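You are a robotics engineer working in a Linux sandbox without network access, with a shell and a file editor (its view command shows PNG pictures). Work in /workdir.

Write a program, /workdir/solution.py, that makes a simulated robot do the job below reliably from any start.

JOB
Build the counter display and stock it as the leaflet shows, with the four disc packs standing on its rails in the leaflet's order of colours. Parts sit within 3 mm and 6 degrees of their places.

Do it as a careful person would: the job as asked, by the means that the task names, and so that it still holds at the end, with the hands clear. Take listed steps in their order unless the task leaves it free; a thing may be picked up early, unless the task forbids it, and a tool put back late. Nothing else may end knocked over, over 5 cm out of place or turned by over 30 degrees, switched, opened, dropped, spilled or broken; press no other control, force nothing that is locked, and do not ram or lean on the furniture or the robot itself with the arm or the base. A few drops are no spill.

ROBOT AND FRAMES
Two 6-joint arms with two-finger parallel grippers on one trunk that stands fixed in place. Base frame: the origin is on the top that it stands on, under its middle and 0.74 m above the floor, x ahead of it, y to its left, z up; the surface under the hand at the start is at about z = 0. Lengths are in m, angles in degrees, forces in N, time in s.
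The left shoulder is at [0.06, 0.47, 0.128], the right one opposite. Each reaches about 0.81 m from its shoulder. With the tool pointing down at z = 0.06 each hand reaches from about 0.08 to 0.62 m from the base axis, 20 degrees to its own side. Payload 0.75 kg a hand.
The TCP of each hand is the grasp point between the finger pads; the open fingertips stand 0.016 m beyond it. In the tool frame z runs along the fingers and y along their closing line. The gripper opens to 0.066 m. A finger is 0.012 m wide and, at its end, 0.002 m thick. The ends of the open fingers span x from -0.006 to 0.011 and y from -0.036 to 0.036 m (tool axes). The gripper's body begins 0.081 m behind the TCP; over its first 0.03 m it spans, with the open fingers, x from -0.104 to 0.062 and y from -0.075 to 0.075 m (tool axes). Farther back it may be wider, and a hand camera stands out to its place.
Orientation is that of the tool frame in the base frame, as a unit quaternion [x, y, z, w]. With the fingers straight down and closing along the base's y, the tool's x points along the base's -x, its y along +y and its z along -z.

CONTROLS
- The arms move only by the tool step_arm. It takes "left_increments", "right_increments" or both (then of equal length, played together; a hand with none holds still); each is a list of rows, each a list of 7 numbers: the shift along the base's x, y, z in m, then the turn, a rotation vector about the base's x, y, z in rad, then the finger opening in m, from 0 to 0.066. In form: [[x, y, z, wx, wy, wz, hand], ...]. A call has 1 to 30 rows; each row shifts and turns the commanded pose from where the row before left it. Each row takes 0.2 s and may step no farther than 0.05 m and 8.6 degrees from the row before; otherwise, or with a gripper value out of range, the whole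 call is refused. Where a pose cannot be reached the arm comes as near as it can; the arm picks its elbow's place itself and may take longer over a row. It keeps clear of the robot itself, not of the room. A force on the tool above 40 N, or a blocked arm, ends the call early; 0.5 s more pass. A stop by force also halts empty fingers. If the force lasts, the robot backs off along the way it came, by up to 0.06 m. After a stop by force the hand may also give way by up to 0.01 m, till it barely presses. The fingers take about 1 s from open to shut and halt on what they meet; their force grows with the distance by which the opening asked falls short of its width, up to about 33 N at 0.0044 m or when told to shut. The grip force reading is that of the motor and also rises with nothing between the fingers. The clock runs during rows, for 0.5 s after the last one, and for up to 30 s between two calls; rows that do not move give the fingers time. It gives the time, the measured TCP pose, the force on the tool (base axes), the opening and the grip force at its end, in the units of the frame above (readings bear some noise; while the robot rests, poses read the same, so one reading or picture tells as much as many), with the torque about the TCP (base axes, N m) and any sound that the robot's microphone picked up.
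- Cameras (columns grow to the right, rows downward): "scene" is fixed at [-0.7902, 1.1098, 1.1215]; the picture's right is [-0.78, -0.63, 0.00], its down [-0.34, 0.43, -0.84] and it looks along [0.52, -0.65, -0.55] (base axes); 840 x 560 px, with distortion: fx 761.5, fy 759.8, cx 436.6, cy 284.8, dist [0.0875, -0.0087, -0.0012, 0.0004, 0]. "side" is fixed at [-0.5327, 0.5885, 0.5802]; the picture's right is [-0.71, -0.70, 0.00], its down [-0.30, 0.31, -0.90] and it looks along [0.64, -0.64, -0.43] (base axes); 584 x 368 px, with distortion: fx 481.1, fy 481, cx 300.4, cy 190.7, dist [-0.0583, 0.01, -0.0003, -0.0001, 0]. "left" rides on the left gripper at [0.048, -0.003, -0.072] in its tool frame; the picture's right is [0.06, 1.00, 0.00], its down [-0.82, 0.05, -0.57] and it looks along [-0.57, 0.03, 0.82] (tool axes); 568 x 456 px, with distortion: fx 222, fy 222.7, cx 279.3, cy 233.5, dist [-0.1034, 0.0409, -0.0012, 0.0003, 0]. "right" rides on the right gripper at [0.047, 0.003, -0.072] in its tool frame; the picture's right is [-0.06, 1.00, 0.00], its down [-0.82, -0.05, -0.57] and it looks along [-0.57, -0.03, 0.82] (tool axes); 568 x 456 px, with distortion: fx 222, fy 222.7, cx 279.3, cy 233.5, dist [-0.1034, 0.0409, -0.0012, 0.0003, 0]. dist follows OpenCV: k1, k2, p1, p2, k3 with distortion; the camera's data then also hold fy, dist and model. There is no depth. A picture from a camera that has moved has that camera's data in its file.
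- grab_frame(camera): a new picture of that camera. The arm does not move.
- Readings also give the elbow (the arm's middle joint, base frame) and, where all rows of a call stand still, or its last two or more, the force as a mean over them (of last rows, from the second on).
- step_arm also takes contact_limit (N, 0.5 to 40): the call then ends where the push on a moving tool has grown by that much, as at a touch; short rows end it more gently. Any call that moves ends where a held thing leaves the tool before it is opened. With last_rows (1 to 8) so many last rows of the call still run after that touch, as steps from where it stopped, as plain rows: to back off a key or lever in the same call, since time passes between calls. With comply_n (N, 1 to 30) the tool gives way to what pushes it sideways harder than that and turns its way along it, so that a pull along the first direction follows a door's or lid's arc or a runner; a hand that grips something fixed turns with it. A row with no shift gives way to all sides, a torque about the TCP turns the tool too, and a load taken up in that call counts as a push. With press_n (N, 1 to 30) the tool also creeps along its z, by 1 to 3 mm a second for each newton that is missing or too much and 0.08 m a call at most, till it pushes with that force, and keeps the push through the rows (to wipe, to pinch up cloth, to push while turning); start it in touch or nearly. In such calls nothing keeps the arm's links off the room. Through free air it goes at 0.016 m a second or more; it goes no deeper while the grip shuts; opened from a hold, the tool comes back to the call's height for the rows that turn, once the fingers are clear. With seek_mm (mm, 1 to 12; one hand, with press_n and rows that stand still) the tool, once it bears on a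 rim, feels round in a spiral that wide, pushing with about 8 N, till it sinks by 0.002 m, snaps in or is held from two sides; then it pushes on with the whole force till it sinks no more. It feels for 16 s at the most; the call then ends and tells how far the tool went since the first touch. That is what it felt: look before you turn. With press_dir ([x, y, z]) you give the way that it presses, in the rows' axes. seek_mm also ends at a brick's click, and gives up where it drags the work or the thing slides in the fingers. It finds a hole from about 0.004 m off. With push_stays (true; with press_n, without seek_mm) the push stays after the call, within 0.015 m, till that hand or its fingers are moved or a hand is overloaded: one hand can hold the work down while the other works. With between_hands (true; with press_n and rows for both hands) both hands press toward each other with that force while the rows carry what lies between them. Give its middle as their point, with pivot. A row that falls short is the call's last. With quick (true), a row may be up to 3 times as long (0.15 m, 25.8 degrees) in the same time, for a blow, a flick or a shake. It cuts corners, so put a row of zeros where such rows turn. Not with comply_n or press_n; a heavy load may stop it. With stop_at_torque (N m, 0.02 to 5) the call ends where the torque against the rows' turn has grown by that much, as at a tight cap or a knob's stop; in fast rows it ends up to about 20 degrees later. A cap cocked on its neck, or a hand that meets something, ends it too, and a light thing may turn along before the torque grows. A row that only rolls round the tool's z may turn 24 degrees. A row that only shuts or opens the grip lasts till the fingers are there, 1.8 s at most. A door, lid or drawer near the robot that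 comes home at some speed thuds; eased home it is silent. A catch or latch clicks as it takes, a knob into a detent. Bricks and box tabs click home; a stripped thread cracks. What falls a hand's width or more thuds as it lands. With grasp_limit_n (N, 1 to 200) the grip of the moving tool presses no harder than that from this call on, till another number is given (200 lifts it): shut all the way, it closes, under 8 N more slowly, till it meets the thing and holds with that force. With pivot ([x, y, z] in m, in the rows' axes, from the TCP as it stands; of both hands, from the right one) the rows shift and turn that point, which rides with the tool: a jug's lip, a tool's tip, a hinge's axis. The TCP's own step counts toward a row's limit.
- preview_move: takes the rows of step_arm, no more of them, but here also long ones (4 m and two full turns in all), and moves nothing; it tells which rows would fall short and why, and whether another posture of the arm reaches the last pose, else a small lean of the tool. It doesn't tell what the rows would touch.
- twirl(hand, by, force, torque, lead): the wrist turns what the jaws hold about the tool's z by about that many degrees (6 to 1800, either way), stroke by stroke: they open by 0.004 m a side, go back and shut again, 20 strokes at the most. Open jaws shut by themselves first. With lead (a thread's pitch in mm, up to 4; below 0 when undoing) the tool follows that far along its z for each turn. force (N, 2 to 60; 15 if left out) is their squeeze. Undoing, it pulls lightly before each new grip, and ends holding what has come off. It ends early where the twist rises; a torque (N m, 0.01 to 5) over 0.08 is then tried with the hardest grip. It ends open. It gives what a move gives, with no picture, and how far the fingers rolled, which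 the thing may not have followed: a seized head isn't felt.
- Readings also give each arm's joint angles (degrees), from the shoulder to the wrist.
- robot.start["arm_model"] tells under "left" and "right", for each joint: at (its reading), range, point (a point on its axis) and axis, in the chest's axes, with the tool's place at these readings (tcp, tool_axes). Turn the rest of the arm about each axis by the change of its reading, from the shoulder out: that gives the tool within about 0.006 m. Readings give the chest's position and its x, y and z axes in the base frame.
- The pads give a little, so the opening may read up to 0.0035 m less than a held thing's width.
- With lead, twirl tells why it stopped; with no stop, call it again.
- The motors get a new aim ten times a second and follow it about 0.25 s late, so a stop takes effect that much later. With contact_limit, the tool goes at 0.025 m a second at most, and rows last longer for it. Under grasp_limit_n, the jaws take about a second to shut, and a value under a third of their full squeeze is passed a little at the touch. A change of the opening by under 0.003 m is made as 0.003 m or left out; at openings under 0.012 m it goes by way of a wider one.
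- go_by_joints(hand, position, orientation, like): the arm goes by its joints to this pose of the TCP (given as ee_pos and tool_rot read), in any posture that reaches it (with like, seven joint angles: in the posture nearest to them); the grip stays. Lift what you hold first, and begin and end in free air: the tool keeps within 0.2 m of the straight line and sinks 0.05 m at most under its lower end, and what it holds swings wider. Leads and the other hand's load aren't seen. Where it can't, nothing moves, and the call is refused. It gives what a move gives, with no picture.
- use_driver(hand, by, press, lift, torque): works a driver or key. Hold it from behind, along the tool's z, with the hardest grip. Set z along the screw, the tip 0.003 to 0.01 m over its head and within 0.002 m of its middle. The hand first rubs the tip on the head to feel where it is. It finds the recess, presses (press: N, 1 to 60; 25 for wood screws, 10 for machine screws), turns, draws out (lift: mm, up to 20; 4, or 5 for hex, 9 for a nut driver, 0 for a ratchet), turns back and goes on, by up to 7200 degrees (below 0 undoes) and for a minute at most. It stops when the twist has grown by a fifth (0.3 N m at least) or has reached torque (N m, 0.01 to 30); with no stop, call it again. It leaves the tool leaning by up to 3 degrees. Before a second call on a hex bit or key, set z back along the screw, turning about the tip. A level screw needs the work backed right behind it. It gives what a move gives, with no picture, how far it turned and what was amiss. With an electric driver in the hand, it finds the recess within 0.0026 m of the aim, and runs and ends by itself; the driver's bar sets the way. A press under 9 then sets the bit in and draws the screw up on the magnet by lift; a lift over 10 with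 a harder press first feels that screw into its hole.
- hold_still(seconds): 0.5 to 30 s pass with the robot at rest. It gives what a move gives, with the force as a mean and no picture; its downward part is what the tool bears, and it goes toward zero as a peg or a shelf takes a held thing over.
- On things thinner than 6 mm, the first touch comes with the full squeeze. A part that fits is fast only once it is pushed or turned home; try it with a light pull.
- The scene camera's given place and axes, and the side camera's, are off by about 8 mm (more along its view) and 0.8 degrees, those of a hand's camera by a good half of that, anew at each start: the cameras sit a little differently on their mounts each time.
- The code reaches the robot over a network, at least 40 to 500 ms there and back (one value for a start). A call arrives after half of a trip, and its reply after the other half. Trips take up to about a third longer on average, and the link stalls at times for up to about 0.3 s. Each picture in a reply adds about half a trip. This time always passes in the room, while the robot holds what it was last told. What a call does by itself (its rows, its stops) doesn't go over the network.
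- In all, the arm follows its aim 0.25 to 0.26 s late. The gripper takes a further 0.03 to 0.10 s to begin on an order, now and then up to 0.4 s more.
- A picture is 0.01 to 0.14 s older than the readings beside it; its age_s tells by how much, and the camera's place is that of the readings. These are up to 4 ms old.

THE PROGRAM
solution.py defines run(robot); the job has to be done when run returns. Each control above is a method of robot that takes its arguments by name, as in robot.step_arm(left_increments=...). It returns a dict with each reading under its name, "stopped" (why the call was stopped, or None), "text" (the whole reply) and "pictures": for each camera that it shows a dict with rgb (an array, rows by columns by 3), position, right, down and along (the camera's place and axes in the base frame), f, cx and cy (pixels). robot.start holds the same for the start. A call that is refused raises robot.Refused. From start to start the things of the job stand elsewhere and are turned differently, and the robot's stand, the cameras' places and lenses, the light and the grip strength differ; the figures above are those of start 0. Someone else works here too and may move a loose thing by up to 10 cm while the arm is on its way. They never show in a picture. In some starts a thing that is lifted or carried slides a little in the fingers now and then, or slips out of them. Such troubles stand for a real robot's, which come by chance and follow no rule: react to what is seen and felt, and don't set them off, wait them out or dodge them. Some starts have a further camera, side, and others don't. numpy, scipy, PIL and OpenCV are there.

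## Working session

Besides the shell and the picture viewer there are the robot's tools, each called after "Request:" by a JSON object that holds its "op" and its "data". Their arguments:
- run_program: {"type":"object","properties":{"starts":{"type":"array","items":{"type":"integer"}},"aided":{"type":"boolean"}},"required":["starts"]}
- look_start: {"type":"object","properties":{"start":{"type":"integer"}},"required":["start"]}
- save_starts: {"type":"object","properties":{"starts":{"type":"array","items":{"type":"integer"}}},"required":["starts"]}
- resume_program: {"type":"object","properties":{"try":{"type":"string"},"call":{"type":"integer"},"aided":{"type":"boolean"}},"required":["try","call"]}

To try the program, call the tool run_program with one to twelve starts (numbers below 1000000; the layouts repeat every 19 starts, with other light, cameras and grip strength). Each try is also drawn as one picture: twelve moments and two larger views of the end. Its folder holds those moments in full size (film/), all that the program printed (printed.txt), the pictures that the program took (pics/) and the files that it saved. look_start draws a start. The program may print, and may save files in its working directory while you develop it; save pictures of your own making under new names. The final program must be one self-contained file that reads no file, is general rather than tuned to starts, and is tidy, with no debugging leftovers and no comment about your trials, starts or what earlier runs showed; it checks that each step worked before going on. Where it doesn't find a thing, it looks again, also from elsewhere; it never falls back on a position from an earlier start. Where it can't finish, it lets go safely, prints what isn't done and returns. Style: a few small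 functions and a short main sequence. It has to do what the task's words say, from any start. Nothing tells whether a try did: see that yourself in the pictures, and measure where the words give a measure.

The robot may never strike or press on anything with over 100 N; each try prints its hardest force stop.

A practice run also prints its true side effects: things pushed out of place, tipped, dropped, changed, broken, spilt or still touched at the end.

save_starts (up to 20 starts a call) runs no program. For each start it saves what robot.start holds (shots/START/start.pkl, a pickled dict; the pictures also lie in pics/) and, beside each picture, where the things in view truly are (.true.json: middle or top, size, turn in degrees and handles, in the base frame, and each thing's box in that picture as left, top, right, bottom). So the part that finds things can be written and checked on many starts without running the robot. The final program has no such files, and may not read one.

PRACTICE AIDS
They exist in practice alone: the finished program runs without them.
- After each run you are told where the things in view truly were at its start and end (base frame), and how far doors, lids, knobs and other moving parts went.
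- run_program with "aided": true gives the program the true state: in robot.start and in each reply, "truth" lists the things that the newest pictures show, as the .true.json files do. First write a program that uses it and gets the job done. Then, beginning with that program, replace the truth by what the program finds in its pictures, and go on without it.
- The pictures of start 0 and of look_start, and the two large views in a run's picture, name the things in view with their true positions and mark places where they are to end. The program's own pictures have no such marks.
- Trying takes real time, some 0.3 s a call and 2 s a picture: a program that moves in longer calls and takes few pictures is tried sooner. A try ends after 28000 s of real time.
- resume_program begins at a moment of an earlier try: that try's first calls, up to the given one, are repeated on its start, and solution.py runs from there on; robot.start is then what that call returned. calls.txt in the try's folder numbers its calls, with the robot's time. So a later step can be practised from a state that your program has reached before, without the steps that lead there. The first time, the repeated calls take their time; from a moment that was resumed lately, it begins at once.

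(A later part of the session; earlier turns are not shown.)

```bash
cd /workdir; cat src/a_geom.py src/b_parts.py src/c_vision.py
```

```text
"""Builds the counter display and stocks it with the four disc packs."""
import functools
import itertools
import math

import cv2
import numpy as np
from scipy.optimize import least_squares
from scipy.spatial import ConvexHull
from scipy.spatial.transform import Rotation

MM = 0.001
DEG = math.pi / 180
RANDOM = np.random.default_rng(0)


class Trouble(Exception):
    """A step did not work."""


# ---------------------------------------------------------------- poses

def pose(rotation=np.eye(3), place=(0, 0, 0)):
    T = np.eye(4)
    T[:3, :3], T[:3, 3] = rotation, place
    return T


def shift(x=0, y=0, z=0):
    """A shift in millimetres."""
    return pose(place=np.array([x, y, z]) * MM)


def turn(axis, degrees):
    i, j = {"x": (1, 2), "y": (2, 0), "z": (0, 1)}[axis]
    T = np.eye(4)
    T[i, i] = T[j, j] = math.cos(degrees * DEG)
    T[j, i] = math.sin(degrees * DEG)
    T[i, j] = -T[j, i]
    return T


def inv(T):
    return pose(T[:3, :3].T, -T[:3, :3].T @ T[:3, 3])


def carry(T, points):
    return points @ T[:3, :3].T + T[:3, 3]


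def nudge(v):
    """The pose of a shift and a rotation vector."""
    return pose(Rotation.from_rotvec(v[3:]).as_matrix(), v[:3])


def offset(T):
    return np.r_[T[:3, 3], Rotation.from_matrix(T[:3, :3]).as_rotvec()]


def spread(*sizes):
    """Uncertainties along and about x, y and z, given in millimetres and degrees."""
    return np.array(sizes) * ([MM] * 3 + [DEG] * 3)


def unit(v):
    return v / np.maximum(np.linalg.norm(v, axis=-1, keepdims=True), 1e-12)


def heading(T):
    return math.atan2(T[1, 0], T[0, 0]) / DEG


# ---------------------------------------------------------------- shapes

class Prism:
    """An anticlockwise outline with clockwise holes (mm), drawn out along the third of `axes`."""

    def __init__(self, axes, low, high, *loops):
        self.axes = ["xyz".index(a) for a in axes]
        self.low, self.high = low * MM, high * MM
        self.loops = [np.array(loop, float) * MM for loop in loops]
        self.a = np.vstack(self.loops)
        self.b = np.vstack([np.roll(loop, -1, 0) for loop in self.loops])

    def edges(self):
        """Each edge's ends, the normals of its two faces, and whether it only parts facets of a curve."""
        back = np.argsort(self.axes)
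        for loop in self.loops:
            ahead = np.roll(loop, -1, 0)
            normals = np.c_[unit(ahead - loop)[:, ::-1] * [1, -1], np.zeros(len(loop))]
            for a, b, n, before in zip(loop, ahead, normals, np.roll(normals, 1, 0)):
                for z, up in ((self.low, -1.0), (self.high, 1.0)):
                    yield np.array([[*a, z], [*b, z], n, [0, 0, up]])[:, back], False
                yield np.array([[*a, self.low], [*a, self.high], n, before])[:, back], n @ before > 0.85

    def inside(self, flat):
        x, y = flat[:, :1], flat[:, 1:2]
        (ax, ay), (bx, by) = self.a.T, self.b.T
        crossed = ((ay > y) != (by > y)) & (x < ax + (y - ay) * (bx - ax) / (by - ay + 1e-15))
        return crossed.sum(1) % 2 == 1

    def hides(self, points, eye):
        """Whether the line of sight to each point passes through the prism."""
        p, d = points[:, self.axes], (eye - points)[:, self.axes] + 1e-12
        box = np.array([[*self.a.min(0), self.low], [*self.a.max(0), self.high]])
        t = (box[:, None] - p) / d
        t0, t1 = np.maximum(t.min(0).max(1), 0), np.minimum(t.max(0).min(1), 1)
        hidden = t0 < t1
        start = (p + t0[:, None] * d)[hidden, :2] + 1e-7 * unit(d[hidden, :2])
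        run = ((t1 - t0)[:, None] * d)[hidden, None, :2]
        side, to = self.b - self.a, self.a - start[:, None]
        cross = lambda u, v: u[..., 0] * v[..., 1] - u[..., 1] * v[..., 0]
        det = cross(run, side) + 1e-18
        along, across = cross(to, side) / det, cross(to, run) / det
        cut = ((along > 0) & (along < 1) & (across >= 0) & (across <= 1)).any(1)
        hidden[hidden] = cut | self.inside(start)
        return hidden

    def distance(self, points):
        p = points[:, self.axes]
        side, to = self.b - self.a, p[:, None, :2] - self.a
        t = np.clip((to * side).sum(2) / (side * side).sum(1), 0, 1)
        flat = np.linalg.norm(to - t[..., None] * side, axis=2).min(1) * np.where(self.inside(p), -1, 1)
        deep = np.maximum(self.low - p[:, 2], p[:, 2] - self.high)
        return np.hypot(np.maximum(flat, 0), np.maximum(deep, 0)) + np.minimum(np.maximum(flat, deep), 0)


class Shape:
    """Prisms of one colour, with points spaced along their edges."""

    def __init__(self, colour, *prisms, step=2.0):
        self.colour, self.prisms = colour, prisms
        rows = []
        for prism in prisms:
            for (a, b, n1, n2), curved in prism.edges():
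                count = max(1, round(np.linalg.norm(b - a) / (step * MM)))
                rows += [[*(a + (b - a) * (i + 0.5) / count), *unit(b - a), *n1, *n2, curved] for i in range(count)]
        rows = np.array(rows)
        rows = rows[self.distance(rows[:, :3] + 0.2 * MM * (rows[:, 6:9] + rows[:, 9:12])) > 0]
        self.points, self.along, self.n1, self.n2 = np.split(rows[:, :12], 4, 1)
        self.curved = rows[:, 12] > 0
        corners = np.array([edge[0] for prism in prisms for edge, _ in prism.edges()])
        self.low, self.high = corners.min(0), corners.max(0)

    def distance(self, points):
        return np.min([prism.distance(points) for prism in self.prisms], 0)

    def hides(self, points, eye):
        return np.any([prism.hides(points, eye) for prism in self.prisms], 0)


def box(x0, x1, y0, y1):
    return [(x0, y0), (x1, y0), (x1, y1), (x0, y1)]


def arc(x, y, radius, start=0, end=360, step=15):
    return [(x + radius * math.cos(a * DEG), y + radius * math.sin(a * DEG)) for a in np.arange(start, end, step)]


def notch(middle, width, top, bottom):
    """A notch with a flared mouth in an upper edge that runs from right to left."""
    right = [(width / 2 + 1.5, top), (width / 2, top - 3), (width / 2, bottom)]
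    return [(middle + x, y) for x, y in right] + [(middle - x, y) for x, y in right[::-1]]


def hole(x, y, width, length):
    return box(x - width / 2, x + width / 2, y - length / 2, y + length / 2)[::-1]


def slab(axes, low, high, x0, x1, y0, y1, *holes):
    return Prism(axes, low, high, box(x0, x1, y0, y1), *holes)


def mirrored(half):
    """A symmetrical outline from its right half, given from the bottom up."""
    return half + [(-x, y) for x, y in half[::-1]]


# Parts have x along the display's length, y toward its back and z up. The base and the rack have
# their origin on their top, and the sides and the tag have theirs where the tab begins.
BASE = Shape("walnut", Prism(
    "xyz", -22, 0,
    arc(112, 62, 8, 0, 91, 22.5) + arc(-112, 62, 8, 90, 181, 22.5)
    + arc(-112, -67, 8, 180, 271, 22.5) + arc(112, -67, 8, 270, 361, 22.5),
    hole(-97, 0, 9.6, 60.6), hole(97, 0, 9.6, 60.6), hole(0, -61.7, 16.6, 4.6)), step=3)
SIDE = Shape("beech", Prism(
    "yzx", -4.5, 4.5,
    [(-55, 0), (-30, 0), (-30, -12), (-28, -15), (28, -15), (30, -12), (30, 0), (65, 0), (65, 108), (61, 112)]
    + notch(50, 4.6, 112, 92) + [(39, 112), (35, 108), (35, 39), (28, 32)]
    + notch(14, 10.6, 32, 15) + notch(-34, 10.6, 32, 15) + [(-49, 32), (-55, 26)]))
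RAIL = Shape("beech", Prism("yzx", -110, 110, arc(0, 0, 5, step=20)),
             *[Prism("yzx", 41.5 * i - 6.5, 41.5 * i + 6.5, arc(0, 0, 9, step=20)) for i in range(-2, 3)])
DISC = Shape(None, Prism("yzx", -10, 10, arc(0, 0, 35, step=7.5)))
SIGN = Shape("maroon", Prism("xzy", -2, 2, mirrored(
    [(97 - x, 14 - z) for x, z in notch(0, 9.8, 14, 0)] + [(112.5, 0), (115, 2.5), (115, 57.5), (112.5, 60)])))
TAG = Shape("beech", Prism("xzy", -2, 2, mirrored([(6.5, -15), (8, -12), (8, 0), (22, 0), (22, 26)])), step=1)
RACK = Shape("beech", slab("xyz", -20, 0, -75, 75, -45, 45, hole(-55, 0, 10, 61), hole(0, 0, 10, 61),
                           hole(52, 0, 17, 5)), step=3)
SIGN_REST = Shape("beech", slab("xyz", 0, 16, -60, 60, -25, 25), step=3)
RAIL_REST = Shape("walnut", slab("xyz", 0, 5, -96, 96, -7, 7), *[
    Prism("yzx", x - 4, x + 4, mirrored([(45, 0), (45, 22), (32, 22), (32, 14), (20, 14), (20, 22)]))
    for x in (-100, 100)], step=3)
PACK_REST = Shape("beech", Prism("yzx", -105, 105, mirrored([(34, 0), (34, 13), (23, 13), (23, 4)])), step=4)
LEAFLET = Shape("white", slab("xzy", 0, 2, -210, 210, 0, 297), step=6)
STRIPES = 151.5 + 15.6 * (np.arange(4) - 1.5)
PLAN = Shape("walnut", slab("xzy", -0.4, -0.3, 106.5, 196.5, 37.5, 92, *[hole(x, 62, 7.5, 26) for x in STRIPES]))
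TENT = Shape("white", Prism("yzx", -210, 210, [(3, 0), (195, 0), (147, 259)]), step=50)
MAST = Shape(None, Prism("xyz", 0, 110, arc(0, 0, 53, step=30)),
             Prism("xzy", -30, 30, [(-30, 110), (30, 110), (-20, 480), (80, 560), (80, 750), (-110, 750)]), step=50)
STAND = Shape(None, Prism("xyz", 0, 18, arc(0, 0, 110, 22.5, 380, 45)), Prism("xyz", 18, 165, arc(0, 0, 72, step=30)),
              slab("xyz", 0, 50, -190, 0, -60, 60), step=50)
WALL = Shape(None, slab("xyz", 0, 800, 720, 800, -900, 900), step=500)
LIMB = Shape(None, slab("xyz", -20, 320, -30, 30, -30, 30), step=100)
UPPER_LIMB = Shape(None, slab("xyz", 0, 330, -75, 25, -45, 45), step=100)
PALM = Shape(None, slab("xyz", -102, -74, -34, 16, -76, 76), slab("xyz", -96, -69, 28, 62, -12, 12),
             slab("xyz", -138, -88, -110, -45, -26, 26), slab("xyz", -215, -102, -40, 28, -30, 30), step=14)
FINGER = Shape(None, *[Prism("yzx", x0, x1, outline) for x0, x1, outline in (
    (-2, 11, [(0, 17), (0.5, 5), (6.5, 5), (2, 17)]), (-9, 14, [(0.5, 5), (2, -12), (14, -12), (6.5, 5)]),
    (-20, 20, [(2, -12), (5, -34), (25, -34), (14, -12)]),
    (-30, 26, [(5, -34), (7, -74), (28, -74), (28, -44), (25, -34)]))], step=8)

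# ---------------------------------------------------------------- pictures

class Thing:
    def __init__(self, name, shape, place, colour=None, carrier=None):
        self.name, self.shape, self.pose = name, shape, place
        self.colour, self.carrier = colour or shape.colour, carrier

    @property
    def middle(self):
        return carry(self.pose, (self.shape.low + self.shape.high) / 2)


@functools.lru_cache
def finger_hulls(millimetres):
    """The planes that bound convex pieces of the two fingers at an opening, in the tool frame."""
    pieces = ([(11.5, -1, 17), (0.5, -1, 16), (11.5, 4, 17), (0.5, 4, 16), (23, 5, -40), (23, 24, -40),
               (-28, 6, -48), (-28, 24, -48)],
              [(x, y, z) for x, z in ((22, -39), (28, -46), (28, -56), (20, -64), (-28, -46), (-24, -64))
               for y in (5.5, 36)],
              [(x, y, z) for x in (-22, 21) for y in (5.5, 36) for z in (-60, -81)])
    return [ConvexHull((np.array(piece) + [0, millimetres / 2, 0]) * [MM, side * MM, MM]).equations
            for piece in pieces for side in (-1, 1)]


class View:
    """What a hand's camera can see at given joint readings."""

    def __init__(self, arm, joints, opening):
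        self.arm, self.joints, self.fingers = arm, joints, finger_hulls(round(opening / MM))
        self.focal, self.centre, self.size, self.lens = arm.optics
        self.place()

    def place(self):
        self.tool = self.arm.model.tool(self.joints)
        self.camera = self.tool @ self.arm.model.mount

    def project(self, points):
        p = carry(inv(self.camera), points)
        x, y = np.moveaxis(p[..., :2] / np.maximum(p[..., 2:], 1e-3), -1, 0).clip(-3, 3)
        k1, k2, p1, p2, _ = self.lens
        r = x * x + y * y
        gain = 1 + k1 * r + k2 * r * r
        bent = np.stack([x * gain + 2 * p1 * x * y + p2 * (r + 2 * x * x),
                         y * gain + 2 * p2 * x * y + p1 * (r + 2 * y * y)], -1)
        return bent * self.focal + self.centre

    def shows(self, points, things=()):
        """Whether points are in the picture, and hidden neither by the fingers nor by these things."""
        eye, pixels = self.camera[:3, 3], self.project(points)
        seen = ((pixels > 3) & (pixels < self.size - 4)).all(1) & ((points - eye) @ self.camera[:3, 2] > 0.01)
        for planes in self.fingers:
            rate = (points - eye) @ self.tool[:3, :3] @ planes[:, :3].T
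            t = -(planes[:, :3] @ self.arm.model.mount[:3, 3] + planes[:, 3]) / (rate + 1e-15)
            seen &= np.where(rate < 0, t, 0).max(1).clip(0) > np.where(rate >= 0, t, 1).min(1).clip(None, 1)
        for thing in things:
            back = inv(thing.pose)
            if thing.shape is PALM and np.linalg.norm(thing.pose[:3, 3] - self.tool[:3, 3]) < 0.002:
                continue
            start, ends = carry(back, eye), carry(back, points[seen])
            if len(ends) and (np.minimum(start, ends.min(0)) < thing.shape.high).all() \
                    and (np.maximum(start, ends.max(0)) > thing.shape.low).all():
                seen[seen] = ~thing.shape.hides(ends, start)
        return seen

    def outline(self, things, others=()):
        """The edge points of these things that the picture shows, and their edges' directions."""
        rows = []
        for thing in things:
            shape = thing.shape
            sight = unit(carry(inv(thing.pose), self.camera[:3, 3]) - shape.points)
            f1, f2 = (sight * shape.n1).sum(1), (sight * shape.n2).sum(1)
            keep = ((f1 * f2 < 0) | (np.minimum(f1, f2) > 0.12) & ~shape.curved)
            keep &= np.abs((sight * shape.along).sum(1)) < 0.95
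            lifted = shape.points + 0.3 * MM * unit(shape.n1 + shape.n2)
            keep[keep] = self.shows(carry(thing.pose, lifted[keep]), [*things, *others])
            rows.append(np.c_[carry(thing.pose, shape.points[keep]), shape.along[keep] @ thing.pose[:3, :3].T])
        return np.split(np.vstack(rows), 2, 1)


class Picture(View):
    def __init__(self, arm, joints, opening, rgb):
        super().__init__(arm, joints, opening)
        self.rgb = rgb.astype(np.float32)

    def sample(self, pixels):
        return cv2.remap(self.rgb, pixels.astype(np.float32), None, cv2.INTER_CUBIC, borderMode=cv2.BORDER_REPLICATE)

    def edges(self, pixels, normals, reach, count=6):
        """Offsets and strengths of the likeliest edges along each normal."""
        steps = np.arange(-reach - 2, reach + 2.01, 0.5)
        line = pixels[:, None] + steps[:, None] * normals[:, None]
        aside = normals[:, None, ::-1] * [1, -1]
        profile = np.mean([self.sample(line + k * aside) for k in (-1.6, -0.8, 0, 0.8, 1.6)], 0)
        change = profile[:, 3:] - profile[:, :-3]
        grey = change.mean(2, keepdims=True)
        slope = np.linalg.norm(grey + 2 * (change - grey), axis=2)
        left, middle, right = slope[:, :-2], slope[:, 1:-1], slope[:, 2:]
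        where = steps[2:-3] + 0.25 + 0.25 * (left - right) / np.minimum(left - 2 * middle + right, -1e-6)
        sharp = np.maximum(middle - cv2.blur(slope, (13, 1))[:, 1:-1] * 0.8, 0) * (middle >= np.maximum(left, right))
        strength = sharp ** 2 / (sharp ** 2 + 30)
        best = np.argsort(-strength, 1)[:, :count]
        return np.take_along_axis(where, best, 1), np.take_along_axis(strength, best, 1)


def doubt(frame, sizes):
    """The covariance of a small motion about the base's origin, from uncertainties in some frame."""
    R, p = frame[:3, :3], frame[:3, 3]
    lever = np.block([[R, np.cross(p, R.T).T], [np.zeros((3, 3)), R]]) * sizes
    return lever @ lever.T


def edge_terms(picture, things, others, most):
    """Edge points in a picture: their pixels, their normals, and how a small motion moves them along these."""
    points, along = picture.outline(things, others)
    pick = RANDOM.permutation(len(points))[:most]
    points, along = points[pick], along[pick]
    pixels = picture.project(points)
    rates = np.stack([picture.project(points + 1e-5 * e) - pixels for e in np.eye(3)], 2) / 1e-5
    normals = unit(np.einsum("nij,nj->ni", rates, along))[:, ::-1] * [1, -1]
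    pull = np.einsum("ni,nij->nj", normals, rates)
    return pixels, normals, np.c_[pull, np.cross(points, pull)]


def align(pictures, things, covariance, others=(), tries=60):
    """The rigid motion that lays these things' edges on those in the pictures, their match, and its covariance."""
    values, vectors = np.linalg.eigh(covariance)
    root = vectors * np.sqrt(values.clip(1e-14))
    state, motion, match, sure = np.zeros(6), np.eye(4), 0.0, covariance
    for scatter, starts, most in ((1.0, tries, 300), (0.3, tries // 2, 450), (0.0, 1, 1500), (0.0, 1, 1500)):
        moved = [Thing(t.name, t.shape, motion @ t.pose) for t in things]
        terms = [(p, *edge_terms(p, moved, others, most // len(pictures))) for p in pictures]
        J = np.vstack([term[3] for term in terms]) @ root
        if len(J) < 12:
            return motion, 0.0, covariance
        reach = min(3 + 2.5 * scatter * np.percentile(np.linalg.norm(J, axis=1), 90), 60)
        where, strength = np.hstack([p.edges(pixels, normals, reach) for p, pixels, normals, _ in terms if len(pixels)])
        steps = scatter * RANDOM.normal(size=(starts, 6)) * np.linspace(0, 1.5, starts)[:, None] ** 0.5
        share = min(1.0, 60 * len(pictures) / len(J))
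        for width in np.geomspace(max(reach / 8, 1.0), 1.0 if scatter else 0.6, 8):
            miss = where - (steps @ J.T)[..., None]
            near = strength * np.exp(-0.5 * (miss / width) ** 2)
            near *= share / (near.sum(2, keepdims=True) + 0.2) / width ** 2
            normal = (J.T * near.sum(2)[:, None]) @ J + np.eye(6)
            steps += np.linalg.solve(normal, ((near * miss).sum(2) @ J - steps - state)[..., None])[..., 0]
        miss = where - (steps @ J.T)[..., None]
        matches = (strength * np.exp(-0.5 * (miss / (1.2 if scatter else 0.8)) ** 2)).max(2).mean(1)
        best = np.argmax(matches - 0.003 * ((steps + state) ** 2).sum(1))
        state, match, sure = state + steps[best], matches[best], root @ np.linalg.inv(normal[best]) @ root.T
        step, middle = root @ steps[best], moved[0].middle
        motion = pose(place=middle + step[:3] + np.cross(step[3:], middle)) @ nudge(np.r_[0, 0, 0, step[3:]]) \
            @ pose(place=-middle) @ motion
    return motion, match, sure
```

```bash
cd /workdir; cat src/d_kin.py src/e_arm.py src/f_calib.py
```

```text
# ---------------------------------------------------------------- arms

UPPER_ARM, FOREARM, HAND = 305.94, 300.0, 200.0
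JOINT_LIMITS = np.array([(-170, 170), (-88, 78), (16, 160), (-170, 170), (8, 122), (-170, 170)])
ERROR_SIZES = np.r_[spread(5, 5, 8, 0.5, 0.5, 0.5), spread(5, 5, 0.3, 0.3, 0.3, 0.3), 2, 1, 1, 3, 2, 1]


def forward(joints):
    """The tool's pose in the shoulder's frame."""
    return (turn("z", joints[0]) @ turn("y", joints[1]) @ shift(z=UPPER_ARM) @ turn("y", joints[2]) @ shift(z=FOREARM)
            @ turn("z", joints[3]) @ turn("y", joints[4]) @ turn("z", joints[5]) @ shift(z=HAND))


def backward(T):
    """The joint angles for a pose in the shoulder's frame; the elbow is straight where it is too far."""
    x, y, z = T[:3, 3] / MM - HAND * T[:3, 2]
    bend = math.acos(min(1, max(-1, (x * x + y * y + z * z - UPPER_ARM ** 2 - FOREARM ** 2) / (2 * UPPER_ARM * FOREARM))))
    lean = math.atan2(math.hypot(x, y), z) - math.atan2(FOREARM * math.sin(bend), UPPER_ARM + FOREARM * math.cos(bend))
    waist = math.atan2(y, x)
    M = (turn("z", waist / DEG) @ turn("y", (lean + bend) / DEG)).T @ T
    return np.degrees([waist, lean, bend, math.atan2(M[1, 2], M[0, 2]), math.acos(min(1, max(-1, M[2, 2]))),
                       math.atan2(M[2, 1], -M[2, 0])])


def margin(joints):
    return np.minimum(joints - JOINT_LIMITS[:, 0], JOINT_LIMITS[:, 1] - joints).min()


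def sag(joints):
    """By how much the aims of the joints must lead them to bear the arm's weight."""
    upper, fore = math.sin(joints[1] * DEG), math.sin((joints[1] + joints[2]) * DEG)
    outward = (turn("z", -joints[0]) @ forward(joints))[0, 2]
    return np.array([0, -0.7 * upper - 0.5 * fore - 0.25 * outward, -0.45 * fore - 0.15 * outward, 0,
                     -0.15 - 0.4 * outward, 0])


def camera_pose(data):
    return pose(Rotation.from_matrix(np.c_[data["right"], data["down"], data["along"]]).as_matrix(), data["position"])


class Model:
    """Where an arm's tool and camera truly are at given joint readings."""

    def __init__(self, shoulder, mount, errors=np.zeros(18)):
        self.mount = mount @ nudge(errors[:6])
        self.stand = shoulder @ nudge(errors[6:12])
        self.zeros = errors[12:]

    def tool(self, joints):
        return self.stand @ forward(joints + self.zeros)

    def joints(self, tool):
        return backward(inv(self.stand) @ tool) - self.zeros



PLAY = np.array([0.35, 0.65, 0.4, 0.2, 0.2, 0.5])
STIFFNESS = np.array([43, 265, 227, 10.4, 45, 10.4]) * DEG
DOWN = turn("y", 180)
WIDE = 0.066


def grid(x, y, z, step):
    """Points on the surface of a box (mm)."""
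    axes = [np.linspace(a, b, math.ceil((b - a) / step) + 1) for a, b in (x, y, z)]
    points = np.array(list(itertools.product(*axes)))
    return points[((points == points.min(0)) | (points == points.max(0))).any(1)] * MM


FINGER_POINTS = np.vstack([grid((x0, x1), (y0, y1), (z, z), 7 if z > -20 else 12) for z, x0, x1, y0, y1 in (
    (17, 0, 10, 0, 2), (10, -3, 11, 0.5, 5), (2, -6, 12, 1, 8), (-8, -10, 14, 2, 12), (-20, -16, 17, 3, 18),
    (-34, -22, 21, 5, 25), (-48, -30, 26, 6, 28), (-62, -30, 22, 7, 28))])
PALM_POINTS = np.vstack([grid((-34, 16), (-76, 76), (-102, -74), 13), grid((28, 62), (-12, 12), (-96, -69), 12),
                         grid((-110, -45), (-26, 26), (-138, -88), 17), grid((-40, 28), (-30, 30), (-215, -120), 24)])
LIMB_POINTS = grid((-30, 30), (-30, 30), (0, 320), 60)


def hand_points(opening):
    finger = FINGER_POINTS + [0, opening / 2, 0]
    return np.vstack([finger, finger * [1, -1, 1], PALM_POINTS])


def hand_things(tool, opening):
    finger = tool @ shift(y=opening / 2 / MM)
    return [Thing("hand", PALM, tool), Thing("hand", FINGER, finger),
            Thing("hand", FINGER, finger @ shift(y=-opening / MM) @ np.diag([1, -1, 1, 1]))]


def distance(points, things, most=0.03):
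    """The least distance from the points to these things, up to `most`."""
    for thing in things:
        local = carry(inv(thing.pose), points)
        near = local[np.maximum(thing.shape.low - local, local - thing.shape.high).max(1) < max(most, 0.002)]
        if len(near):
            most = min(most, thing.shape.distance(near).min())
    return most


class Arm:
    def __init__(self, robot, name, y):
        self.robot, self.name, self.shoulder = robot, name, shift(60, y, 128)
        self.home = np.array([-math.copysign(15, y), -22, 105, 0, 97, 0])
        self.load = self.grip = self.tone = None
        self.read(robot.start)
        self.aim, self.asked = self.joints, WIDE
        self.trim, self.side, self.force = np.zeros(6), np.zeros(6), np.zeros(3)
        data = robot.start["pictures"][name]
        self.optics = (np.array([data["f"], data["fy"]]), np.array([data["cx"], data["cy"]]),
                       np.array(data["rgb"].shape[1::-1]), data["dist"])
        self.mount = inv(self.shoulder @ forward(self.joints)) @ camera_pose(data)
        self.model = Model(self.shoulder, self.mount)

    def read(self, reply):
        reading = pose(Rotation.from_quat(reply[self.name + "_tool_rot"]).as_matrix(), reply[self.name + "_ee_pos"])
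        self.joints = backward(inv(self.shoulder) @ reading)
        self.opening, self.posture = reply[self.name + "_opening"], reply[self.name + "_joint angles"]
        if self.load:
            self.load.pose = self.tool @ inv(self.grip)

    @property
    def tool(self):
        return self.model.tool(self.joints)

    def look(self):
        data = self.robot.grab_frame(camera=self.name)["pictures"][self.name]
        self.joints = backward(inv(self.shoulder) @ camera_pose(data) @ inv(self.mount))
        return Picture(self, self.joints, self.opening, data["rgb"])

    def limbs(self, joints):
        upper = self.model.stand @ turn("z", joints[0]) @ turn("y", joints[1])
        return [Thing("arm", UPPER_LIMB, upper), Thing("arm", LIMB, upper @ shift(z=UPPER_ARM) @ turn("y", joints[2]))]

    def body(self, joints, opening):
        return self.limbs(joints) + hand_things(self.model.tool(joints), opening)

    def clearance(self, joints, opening, things, load=np.zeros((0, 3))):
        """How far the hand, the forearm and a load's points stay from the table, the arm itself and these things."""
        upper, fore = self.limbs(joints)
        hand = carry(self.model.tool(joints), np.vstack([hand_points(opening), load]))
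        points = np.vstack([hand, carry(fore.pose, LIMB_POINTS)])
        return distance(points, things, min(points[:, 2].min(), distance(hand, [upper], 0.07) - 0.04))

    def drive(self, aims, speed=1.0, rest=2):
        """Runs the joints' aims through these values, in rows that are short enough."""
        rows, last = [], forward(self.aim)
        for aim in aims:
            count = np.abs((aim - self.aim) / [3.5, 3, 4, 7, 7, 7]).max()
            for joints in np.linspace(self.aim, aim, 5):
                rate = offset(inv(forward(joints)) @ forward(joints + (aim - self.aim) / 100)) * 100
                count = max(count, np.linalg.norm(rate[:3]) / 0.04, np.linalg.norm(rate[3:]) / (7.5 * DEG))
            for joints in np.linspace(self.aim, aim, int(count / speed) + 2)[1:]:
                T = forward(joints)
                rows.append([*(T[:3, 3] - last[:3, 3]), *offset(T @ inv(last))[3:], self.asked])
                last = T
            self.aim = aim
        rows += [[0] * 6 + [self.asked]] * rest
        for i in range(0, len(rows), 30):
            reply = self.robot.step_arm(**{self.name + "_increments": np.array(rows[i:i + 30]).tolist()})
            self.read(reply)
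            if reply["stopped"] or "out of reach" in reply["text"]:
                self.aim, self.side, self.force = self.joints, np.zeros(6), np.zeros(3)
                raise Trouble(f"the {self.name} arm was stopped: {reply['stopped'] or 'out of reach'}")

    def follow(self, path, speed=1.0, rest=2, force=np.zeros(3)):
        """Leads the joints along a path, allowing for their sag and play, and builds up a force on the way."""
        aims, last = [], self.joints
        for joints, push in zip(path, np.linspace(self.force, force, len(path) + 1)[1:]):
            levers = np.array([self.model.tool(joints + 0.01 * e) - self.model.tool(joints) for e in np.eye(6)])
            torques = levers[:, :3, 3] @ push / (0.01 * DEG)
            self.side = np.clip(self.side + (joints - last) / 0.15, -1, 1)
            aims.append(joints + sag(joints) + self.trim + PLAY * self.side + torques / STIFFNESS)
            last = joints
        self.force = force
        self.drive(aims, speed, rest)

    def anchor(self):
        """Sets the robot's commanded pose to the joints' aims, from which all rows are counted."""
        T = self.shoulder @ forward(self.aim)
        self.read(self.robot.go_by_joints(hand=self.name, position=T[:3, 3].tolist(), like=self.posture,
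                                          orientation=Rotation.from_matrix(T[:3, :3]).as_quat().tolist()))

    def grasp(self, opening):
        self.asked = opening
        self.drive([], rest=4)

    def slide(self, *goals, speed=1.0, force=np.zeros(3)):
        """Moves the tool along straight lines."""
        self.follow([q for a, b in zip((self.tool, *goals), goals) for q in self.line(a, b)], speed, 2, force)

    def settle(self, tool, within=0.0012):
        """Brings the tool to a pose in free air, trimming the joints' aims by what they miss."""
        self.slide(tool)
        for _ in range(5):
            error = offset(inv(tool) @ self.tool)
            if np.linalg.norm(error * [1, 1, 1, 0.08, 0.08, 0.08]) < within:
                return
            self.trim = np.clip(self.trim + 0.5 * (self.model.joints(tool) - self.joints), -1.5, 1.5)
            self.slide(tool)

    def line(self, start, goal):
        """Joint angles along the straight line between two poses of the tool."""
        step = np.r_[goal[:3, 3] - start[:3, 3], offset(goal @ inv(start))[3:]]
        count = int(max(np.linalg.norm(step[:3]) / 0.004, np.linalg.norm(step[3:]) / (2.5 * DEG))) + 1
        return [self.model.joints(pose(place=start[:3, 3]) @ nudge(step * s) @ pose(start[:3, :3]))
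                for s in np.arange(1, count + 1) / count]

    def route(self, start, goal, gap):
        """The lowest of a few arched paths in joint space along which the gap to other things stays wide."""
        def raised(joints, height, tuck):
            T = self.model.tool(joints)
            T[:2, 3] -= tuck * unit(T[:2, 3] - self.shoulder[:2, 3])
            T[2, 3] = max(T[2, 3], height)
            return np.clip(self.model.joints(T), *(JOINT_LIMITS + [3, -3]).T)

        best, best_path, ends = -np.inf, None, (gap(start), gap(goal))
        for tuck, height in itertools.product((0, 0.06, 0.14), (0.15, 0.2, 0.25, 0.3)):
            path = [start, raised(start, height, 0), raised(start, height, tuck), raised(goal, height, tuck),
                    raised(goal, height, 0), goal]
            path = [b for a, b in zip(path, path[1:]) if np.abs(b - a).max() > 0.01] or [goal]
            steps = np.vstack([np.linspace(a, b, int(np.abs((b - a) / [2, 2, 3, 6, 6, 8]).max()) + 2)[1:]
                               for a, b in zip([start] + path, path)])
            places = np.array([self.model.tool(joints)[:3, 3] for joints in (start, *steps)])
            wanted = np.minimum(*[end + 0.15 * np.linalg.norm(places[1:] - places[i], axis=1)
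                                  for i, end in zip((0, -1), ends)]).clip(None, 0.025)
            spare = 0
            for joints, want in zip(steps, wanted):
                spare = min(spare, gap(joints) - want)
                if spare < best:
                    break
            if spare > best:
                best, best_path = spare, path
            if best > -0.002:
                break
        if best < -0.015:
            raise Trouble(f"no clear way for the {self.name} arm")
        return best_path


# ---------------------------------------------------------------- calibration

def fit_arms(arms, base, sightings):
    """Fits the arms' errors and the base's place to sightings of the base."""
    first = base.pose

    def apply(values):
        for arm, errors in zip(arms, values[3:].reshape(-1, 18)):
            arm.model = Model(arm.shoulder, arm.mount, errors * ERROR_SIZES)
        base.pose = first @ shift(*values[:2]) @ turn("z", values[2])

    def misses(values):
        apply(values)
        return np.concatenate([values[3:]] + [
            weight @ offset(camera @ inv(p.arm.model.tool(p.joints) @ p.arm.model.mount) @ base.pose @ inv(seen))
            for p, camera, seen, weight in sightings])

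    values = np.zeros(3 + 18 * len(arms))
    for loss in ("soft_l1", "cauchy"):
        values = least_squares(misses, values, loss=loss, f_scale=2.0, max_nfev=30).x
    return np.abs(misses(values)[18 * len(arms):]).reshape(-1, 6).max(1)


def sight(picture, base, slack):
    """Where a picture shows the base, how well it matches there, and the weight that this deserves."""
    covariance = doubt(picture.camera, slack * spread(8, 8, 8, 3, 3, 3)) + doubt(base.pose, slack * spread(12, 12, 1, 0, 0, 5))
    motion, match, sure = align([picture], [base], covariance, tries=int(20 + 180 * slack))
    weight = np.linalg.cholesky(np.linalg.inv(sure + doubt(picture.camera, spread(0.2, 0.2, 0.2, 0.08, 0.08, 0.08)))).T
    return match, (picture, picture.camera, motion @ base.pose, weight)


def calibrate(arms, base, pictures):
    """Returns whether the pictures agree on the base once the arms' errors are allowed for."""
    for slack in (1.0, 0.3, 0.1):
        if slack == 0.3:
            ways = [Thing(base.name, base.shape, base.pose @ T) for T in (np.eye(4), shift(y=-5) @ turn("z", 180))]
            base.pose = max(ways, key=lambda way: sum(sight(p, way, slack)[0] for p in pictures)).pose
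        found = [sight(p, base, slack) for p in pictures]
        sightings = [sighting for match, sighting in found if match > 0.5]
        misses = fit_arms(arms, base, sightings)
        for picture in pictures:
            picture.place()
    print('   calibration', np.round([m for m, _ in found], 2), misses.round(1))
    return all(sum(s[0].arm is arm and miss < 4 for s, miss in zip(sightings, misses)) >= 5 for arm in arms)
```

```bash
cd /workdir; cat src/g_find.py src/h_plan.py
```

```text
# ---------------------------------------------------------------- finding things

VOXEL = 0.006
CORNER, CELLS = np.array([-0.02, -0.64, 0.003]), np.array([124, 194, 22])
CENTRES = CORNER + VOXEL * np.indices(CELLS).reshape(3, -1).T
HUES = {"walnut": (-52, -28, 0.14, 0.8), "beech": (-67, -46, 0.2, 0.8), "maroon": (-25, 20, 0.25, 0.9),
        "pink": (-26, 3, 0.2, 0.46), "yellow": (-92, -69, 0.25, 0.9), "green": (-150, -105, 0.18, 0.6)}
COLOURS = [*HUES, "white"]
PACK_COLOURS = ("pink", "yellow", "green", "white")
FAIR, GOOD = 0.45, 0.62
SLIGHT, FLAT, LOOSE = spread(1, 1, 1, 0.3, 0.3, 0.3), spread(3, 3, 0, 0, 0, 2), spread(3, 3, 2, 4, 4, 4)


def table_tone(pictures):
    """The logarithm of the bare table's colour in one camera."""
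    spots = RANDOM.uniform((0.08, -0.4, 0), (0.45, 0.4, 0), (800, 3))
    tones = np.log(np.vstack([p.sample(p.project(spots)[None])[0][p.shows(spots)] for p in pictures]).clip(0) + 5)
    tones = tones[tones[:, 0] - tones[:, 2] < 0.12]
    return np.median(tones - tones[:, 1:2], 0) + np.median(tones[:, 1])


def colour_masks(rgb, tone):
    """For each pixel: whether it has each of the colours, and last whether it is light enough to tell."""
    red, light, blue = np.moveaxis(np.log(rgb.clip(0) + 5) - tone, -1, 0)
    hue, strength = np.degrees(np.arctan2(blue - light, red - light)), np.hypot(blue - light, red - light)
    masks = [(hue > a) & (hue < b) & (strength > c) & (strength < d) for a, b, c, d in HUES.values()]
    masks.append((strength < 0.13) & (light > -0.55) & (light + 10 * (light - blue) > 0.42))
    telling = (light > -0.55) | (strength > 0.2)
    return np.stack([*masks, telling], -1) & telling[..., None]


def vote(pictures, screen=None):
    """For each voxel, how well the pictures agree on each colour there, leaving out what has a screen behind it."""
    total = np.zeros((len(CENTRES), len(COLOURS) + 1), np.float32)
    for picture in pictures:
        local = carry(inv(picture.camera), CENTRES)
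        ahead = np.flatnonzero((local[:, 2] > 0.04) & (np.linalg.norm(local, axis=1) < 0.6))
        pixels = picture.project(CENTRES[ahead]).round().astype(int)
        within = ((pixels >= 0) & (pixels < picture.size)).all(1)
        masks = colour_masks(cv2.GaussianBlur(picture.rgb, (0, 0), 1.0), picture.arm.tone)
        if screen is not None:
            eye, ends = carry(inv(screen.pose), picture.camera[:3, 3]), carry(inv(screen.pose), CENTRES[ahead])
            reach = eye[1] / (eye[1] - ends[:, 1] + 1e-9)
            hits = eye + reach[:, None] * (ends - eye)
            within &= (reach < 0) | ((hits < screen.shape.low - 0.004) | (hits > screen.shape.high + 0.004)).any(1)
        total[ahead[within]] += masks[pixels[within, 1], pixels[within, 0]]
    return (total[:, :-1] / (total[:, -1:] + 1)) ** 2


def probes(things):
    """Points in and around a group in its first member's frame, with the colour and the weight of each."""
    rows = []
    for thing in things:
        shape, place = thing.shape, inv(things[0].pose) @ thing.pose
        inner = RANDOM.uniform(shape.low, shape.high, (2000, 3))
        outer = RANDOM.uniform(shape.low - 0.02, shape.high + 0.02, (2000, 3))
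        gaps = np.min([t.shape.distance(carry(inv(t.pose) @ thing.pose, outer))
                       for t in things if t.colour == thing.colour], 0)
        for points, weight in ((inner[shape.distance(inner) < 0], 1.0), (outer[(gaps > 0.01) & (gaps < 0.02)], -0.7)):
            points = carry(place, points[:200 // len(things)])
            rows += [[*p, COLOURS.index(thing.colour), weight / len(points) / len(things)] for p in points]
    rows = np.array(rows)
    return rows[:, :3], rows[:, 3].astype(int), rows[:, 4]


def propose(votes, things, rests, slack, count=6):
    """The few poses of a group's first member at which the votes fit the group best."""
    points, colours, weights = probes(things)

    def score(poses):
        cells = ((points @ poses[:, :3, :3].transpose(0, 2, 1) + poses[:, None, :3, 3] - CORNER) / VOXEL).round()
        above = (cells[..., 2] >= 0) | (weights < 0)
        return (votes[np.ravel_multi_index(np.moveaxis(cells.astype(int), -1, 0), CELLS, mode="clip"), colours] * above) @ weights

    def jostle(poses, sizes):
        steps, poses = RANDOM.normal(size=(len(poses), 6)) * sizes, poses.copy()
        poses[:, :3, :3] = Rotation.from_rotvec(steps[:, 3:]).as_matrix() @ poses[:, :3, :3]
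        poses[:, :3, 3] += steps[:, :3]
        return poses

    seeds = RANDOM.choice(np.flatnonzero(weights > 0), 12000)
    poses = jostle(np.array(rests)[RANDOM.integers(len(rests), size=len(seeds))], spread(0, 0, 0, 0, 0, 360))
    poses[:, :2, 3] = -np.einsum("nij,nj->ni", poses[:, :2, :3], points[seeds])
    for colour in set(colours):
        chance, these = votes[:, colour].astype(float) ** 2 + 1e-12, colours[seeds] == colour
        poses[these, :2, 3] += CENTRES[RANDOM.choice(len(chance), these.sum(), p=chance / chance.sum()), :2]
    poses = poses[np.argsort(-score(poses))[:120]]
    for scale in np.geomspace(3, 0.5, 10):
        tried = np.stack([poses] + [jostle(poses, scale * slack) for _ in range(9)], 1)
        scores = score(tried.reshape(-1, 4, 4)).reshape(len(poses), -1)
        poses = tried[np.arange(len(poses)), scores.argmax(1)]
    chosen = []
    for place, merit in sorted(zip(poses, scores.max(1)), key=lambda pair: -pair[1]):
        gaps = [things[0].shape.distance(carry(inv(other) @ place, things[0].shape.points[::5])).max() for other, _ in chosen]
        if len(chosen) < count and min(gaps, default=1) > 0.012:
            chosen.append((place, merit))
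    return chosen


def best_pictures(pictures, things, others, count):
    """The pictures that show most of these things from nearest."""
    points = np.vstack([carry(t.pose, t.shape.points[::len(t.shape.points) // 40]) for t in things])
    return sorted(pictures, key=lambda p: -p.shows(points + [0, 0, 0.001], others).mean()
                  / np.linalg.norm(p.camera[:3, 3] - things[0].middle))[:count]


def move(things, motion):
    for thing in things:
        thing.pose = motion @ thing.pose


def refine(pictures, things, sizes, others):
    """Moves things together to where the pictures show them nearby, and returns how well they match there."""
    motion, match, _ = align(pictures, things, doubt(pose(place=things[0].middle), sizes), others)
    if match > FAIR:
        move(things, motion)
    return match


def find(pictures, votes, things, rests, slack, others):
    """Moves a group to where the pictures show it best, and returns how well its edges match there."""
    best = 0.0, 0.0, things[0].pose
    for _ in range(3):
        for place, merit in propose(votes, things, rests, slack):
            move(things, place @ inv(things[0].pose))
            match = refine(best_pictures(pictures, things, others, 5), things, slack + SLIGHT, others)
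            best = max(best, (match + merit, match, things[0].pose), key=lambda entry: entry[0])
        if best[1] > GOOD:
            break
    move(things, best[2] @ inv(things[0].pose))
    print("   found", things[0].name, things[0].colour, round(best[1], 2), round(best[0] - best[1], 2), things[0].middle.round(3))
    return best[1]


def erase(votes, things):
    """Takes away the votes that these things account for."""
    for thing in things:
        local = carry(inv(thing.pose), CENTRES)
        near = np.flatnonzero(np.maximum(thing.shape.low - local, local - thing.shape.high).max(1) < 0.008)
        votes[near[thing.shape.distance(local[near]) < 0.008]] = 0


def read_order(pictures, plan, others):
    """The packs' colours from left to right in the leaflet's view from above."""
    tally = np.zeros((4, len(COLOURS) + 1))
    for picture in best_pictures(pictures, [plan], others, 4):
        for counts, x in zip(tally, STRIPES):
            points = carry(plan.pose, np.array([(x + dx, -1, z) for dx in (-1.5, 1.5) for z in range(54, 71, 2)]) * MM)
            colours = picture.sample(picture.project(points)[None])[0][picture.shows(points, others)]
            counts += colour_masks(colours, picture.arm.tone).sum(0)
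    tally[:, COLOURS.index("white")] = 0
    scores = {order: sum(counts[COLOURS.index(c)] / max(counts[-1], 1) for counts, c in zip(tally, order))
              for order in itertools.permutations(PACK_COLOURS)}
    order = max(scores, key=scores.get)
    print("   order", order, scores[order])
    if scores[order] < 1.5:
        raise Trouble("the leaflet's order of colours could not be read")
    return order


# ---------------------------------------------------------------- choosing grips

class Grip:
    """The tool's pose in a part's frame, the width that it holds, and whether it can set the part in."""

    def __init__(self, tool, width, cost, final, play=14):
        self.tool, self.width, self.cost, self.final = tool, width * MM, cost, final
        self.loose, self.snug = (width + play) * MM, (width + min(play, 8)) * MM


def grips(shape, width, closing, spots, tilts, liked=0, final=True, flipped=0.0, play=14):
    """Grips across a part, the pads on one of the spots and the hand leaning about their closing line."""
    found = []
    for (rank, spot), tilt, flip in itertools.product(enumerate(spots), tilts, (0, 180)):
        tool = shift(*spot) @ turn("z", 90 * (closing == "x")) @ turn("y", tilt) @ DOWN @ turn("z", flip) @ shift(-5, 0, -10)
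        if shape.distance(carry(tool, PALM_POINTS)).min() > 0.01:
            found.append(Grip(tool, width, 0.1 * (rank > 0) + abs(tilt - liked) / 300 + flipped * (flip > 0), final, play))
    return found


def spins(step):
    return [turn("z", flip) @ turn("x", roll) for flip in (0, 180) for roll in range(0, 360, step)]


GRIPS = {
    BASE: grips(BASE, 18.2, "x", [(-110.9, 0, -2), (110.9, 0, -2)], range(-30, 31, 15), play=4.5),
    SIDE: grips(SIDE, 9, "x", [(0, -10, 16)], range(-70, 31, 10), -20)
    + grips(SIDE, 9, "x", [(0, 50, 78), (0, 50, 50), (0, -10, 20)], range(-90, 91, 15), final=False),
    RAIL: grips(RAIL, 18, "y", [(0, 0, -1)], range(-45, 46, 15))
    + grips(RAIL, 18, "y", [(-41.5, 0, -1), (41.5, 0, -1)], range(-60, 61, 15), final=False),
    DISC: grips(DISC, 20, "x", [(0, 0, 19)], [0]),
    SIGN: grips(SIGN, 4, "y", [(0, 0, 42), (-30, 0, 42), (30, 0, 42)], range(-60, 61, 15))
    + grips(SIGN, 4, "y", [(-65, 0, 42), (65, 0, 42)], range(-60, 61, 15), final=False),
    TAG: grips(TAG, 44, "x", [(0, 0, 14)], range(-80, 1, 10), -30, flipped=0.5)
    + grips(TAG, 4, "y", [(0, 0, 17), (-12, 0, 16), (12, 0, 16)], range(-75, 76, 15), final=False)}
LIKENESSES = {BASE: [np.eye(4)], SIDE: [np.eye(4)], RAIL: spins(15), DISC: spins(10), SIGN: spins(360), TAG: [np.eye(4)]}
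HOVER = {BASE: 0, SIDE: 28, RAIL: 30, DISC: 28, SIGN: 44, TAG: 28}
BACK = shift(z=-50)


def ease(arm, stations, things):
    """How comfortably the arm takes these poses and openings: 1 at best, 0 where it cannot."""
    joints = np.array([arm.model.joints(tool) for tool, _ in stations])
    reach = min(1.0, min(margin(q) for q in joints) / 15, (joints[:, 2].min() - 10) / 35)
    lean = 1 + stations[0][0][2, 2]
    if reach <= 0 or lean > 1.2 or np.ptp(joints, axis=0).max() > 60:
        return 0.0
    room = 1.0
    for q, (_, opening) in zip(joints, stations):
        room = min(room, (arm.clearance(q, opening, things) - 0.0015) / 0.008) if room > 0 else 0.0
    return reach * math.sqrt(max(room, 0)) * (1 - 0.25 * lean)


class Hold:
    """An arm's grip on a part at a place, in the most comfortable of the part's like poses there."""

    def __init__(self, arm, grip, part, place, opening, things):
        self.arm, self.grip, self.score, self.place = arm, grip, 0.0, place
        for likeness in LIKENESSES[part.shape]:
            tool = place @ likeness @ grip.tool
            if (1 - grip.cost) * (0.75 - 0.25 * tool[2, 2]) > self.score:
                score = (1 - grip.cost) * ease(arm, [(tool, opening), (tool @ shift(z=-25), opening), (tool @ BACK, opening),
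                                                     (shift(z=HOVER[part.shape]) @ tool, grip.width)], things)
                if score > self.score:
                    self.score, self.place = score, place @ likeness


def holds(arms, part, place, things, setting):
    found = [Hold(arm, grip, part, place, grip.snug if setting else grip.loose, things)
             for arm in arms for grip in GRIPS[part.shape] if grip.final or not setting]
    return [hold for hold in found if hold.score > 0]


def meeting(part, giver, taker, likeness, things):
    """A score and a pose in the air at which the part can pass from one hold to the other."""
    first, second = giver.grip.tool, likeness @ taker.grip.tool
    apart = min(distance(carry(b, hand_points(taker.grip.loose)), hand_things(a, giver.grip.loose))
                for a, b in ((first, second), (first @ BACK, second), (first, second @ BACK)))
    upright = pose(Rotation.align_vectors([[0, 0, -1], [0, giver.arm.shoulder[1, 3], 0]],
                                          [unit(first[:3, 2] + second[:3, 2]), second[:3, 2] - first[:3, 2]],
                                          [np.inf, 1])[0].as_matrix())
    best = 0.0, None
    for _ in range(30 * int(apart > 0.005)):
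        place = shift(*RANDOM.uniform((200, -130, 120), (380, 130, 260))) \
            @ nudge(spread(0, 0, 0, 20, 20, 35) * RANDOM.normal(size=6)) @ upright
        score = min(1.0, (apart - 0.005) / 0.01) * (1 - place[2, 3])
        for hold, tool, other, far in ((giver, first, taker, second), (taker, second, giver, first)):
            if score > best[0]:
                score *= ease(hold.arm, [(place @ tool, WIDE), (place @ tool @ BACK, WIDE)],
                              things + other.arm.limbs(other.arm.model.joints(place @ far)))
        if score > best[0] and min(carry(place, part.shape.points)[:, 2].min(),
                                   distance(carry(place, part.shape.points[::6]), things)) > 0.025:
            best = score, place
    return best


def plan(picks, sets, part, things):
    """A score, the hold that picks a part up, the one that sets it in, and where they meet if they are of two arms."""
    best = max(((a.score * b.score, a, b, None) for a in picks for b in sets if a.arm is b.arm and a.grip is b.grip),
               key=lambda entry: entry[0], default=(0.0, None, None, None))
    passes = [(a, b, likeness) for a in picks for b in sets if a.arm is not b.arm for likeness in LIKENESSES[part.shape]
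              if -0.85 < a.grip.tool[:3, 2] @ (likeness @ b.grip.tool)[:3, 2] < 0.85]
    passes.sort(key=lambda entry: -entry[0].score * entry[1].score * RANDOM.uniform(0.6, 1))
    for a, b, likeness in passes[:400]:
        if 0.25 * a.score * b.score > best[0]:
            score, place = meeting(part, a, b, likeness, things)
            best = max(best, (0.4 * a.score * b.score * score, a, b, (place, likeness)), key=lambda entry: entry[0])
    print(f"{part.name:5} {best[0]:.2f}", *[f"{h.arm.name} {h.score:.2f} tilt {math.acos(-(h.place @ h.grip.tool)[2, 2]) / DEG:.0f} elbow {h.arm.model.joints(h.place @ h.grip.tool)[2]:.0f}" for h in best[1:3] if h],
          "HANDOVER" if best[3] else "", len(picks), len(sets))
    return best


def workability(arms, base, jobs, things, least=0.0):
    """How well the worst of the jobs can be done with the base at a pose; gives up below `least`."""
    worst = 1.0
    for part, place, picks, built in jobs:
        others = things + [Thing(base.name, base.shape, base.pose)] + [Thing("part", shape, base.pose @ at) for shape, at in built]
        sets = holds(arms, part, base.pose @ place, others, True)
        worst = min(worst, max((a.score * b.score * (a.grip is b.grip if a.arm is b.arm else 0.3 * (part.shape is not TAG))
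                                for a in picks for b in sets), default=0.0))
        if worst <= least:
            break
    return worst


def drags(base, hold, things, count=400):
    """Paths, grown at random, along which a hold can drag the base clear of everything."""
    rim = base.shape.points[base.shape.points[:, 2] < -0.001][::2]
    rim = np.vstack([rim + [0, 0, z] for z in (0.002, 0.02)])
    start, paths = base.pose, [np.zeros((1, 3))]
    at = lambda v: shift(*v[:2]) @ start @ turn("z", v[2] / 2)
    room = distance(carry(start, rim), things)
    for _ in range(count * 4):
        towards = RANDOM.uniform(-200, 200, 3)
        path = min(paths, key=lambda path: np.linalg.norm(path[-1] - towards))
        step = path[-1] + 18 * unit(towards - path[-1])
        if distance(carry(at(step), rim), things) > min(0.014, room + 0.002 * (len(path) - 1)) and len(paths) < count \
                and ease(hold.arm, [(at(step) @ hold.grip.tool @ T, hold.grip.loose) for T in (np.eye(4), BACK)], things) > 0.3:
            paths.append(np.vstack([path, step]))
    return [[at(step) for step in path[1:]] for path in paths[1:]]
```

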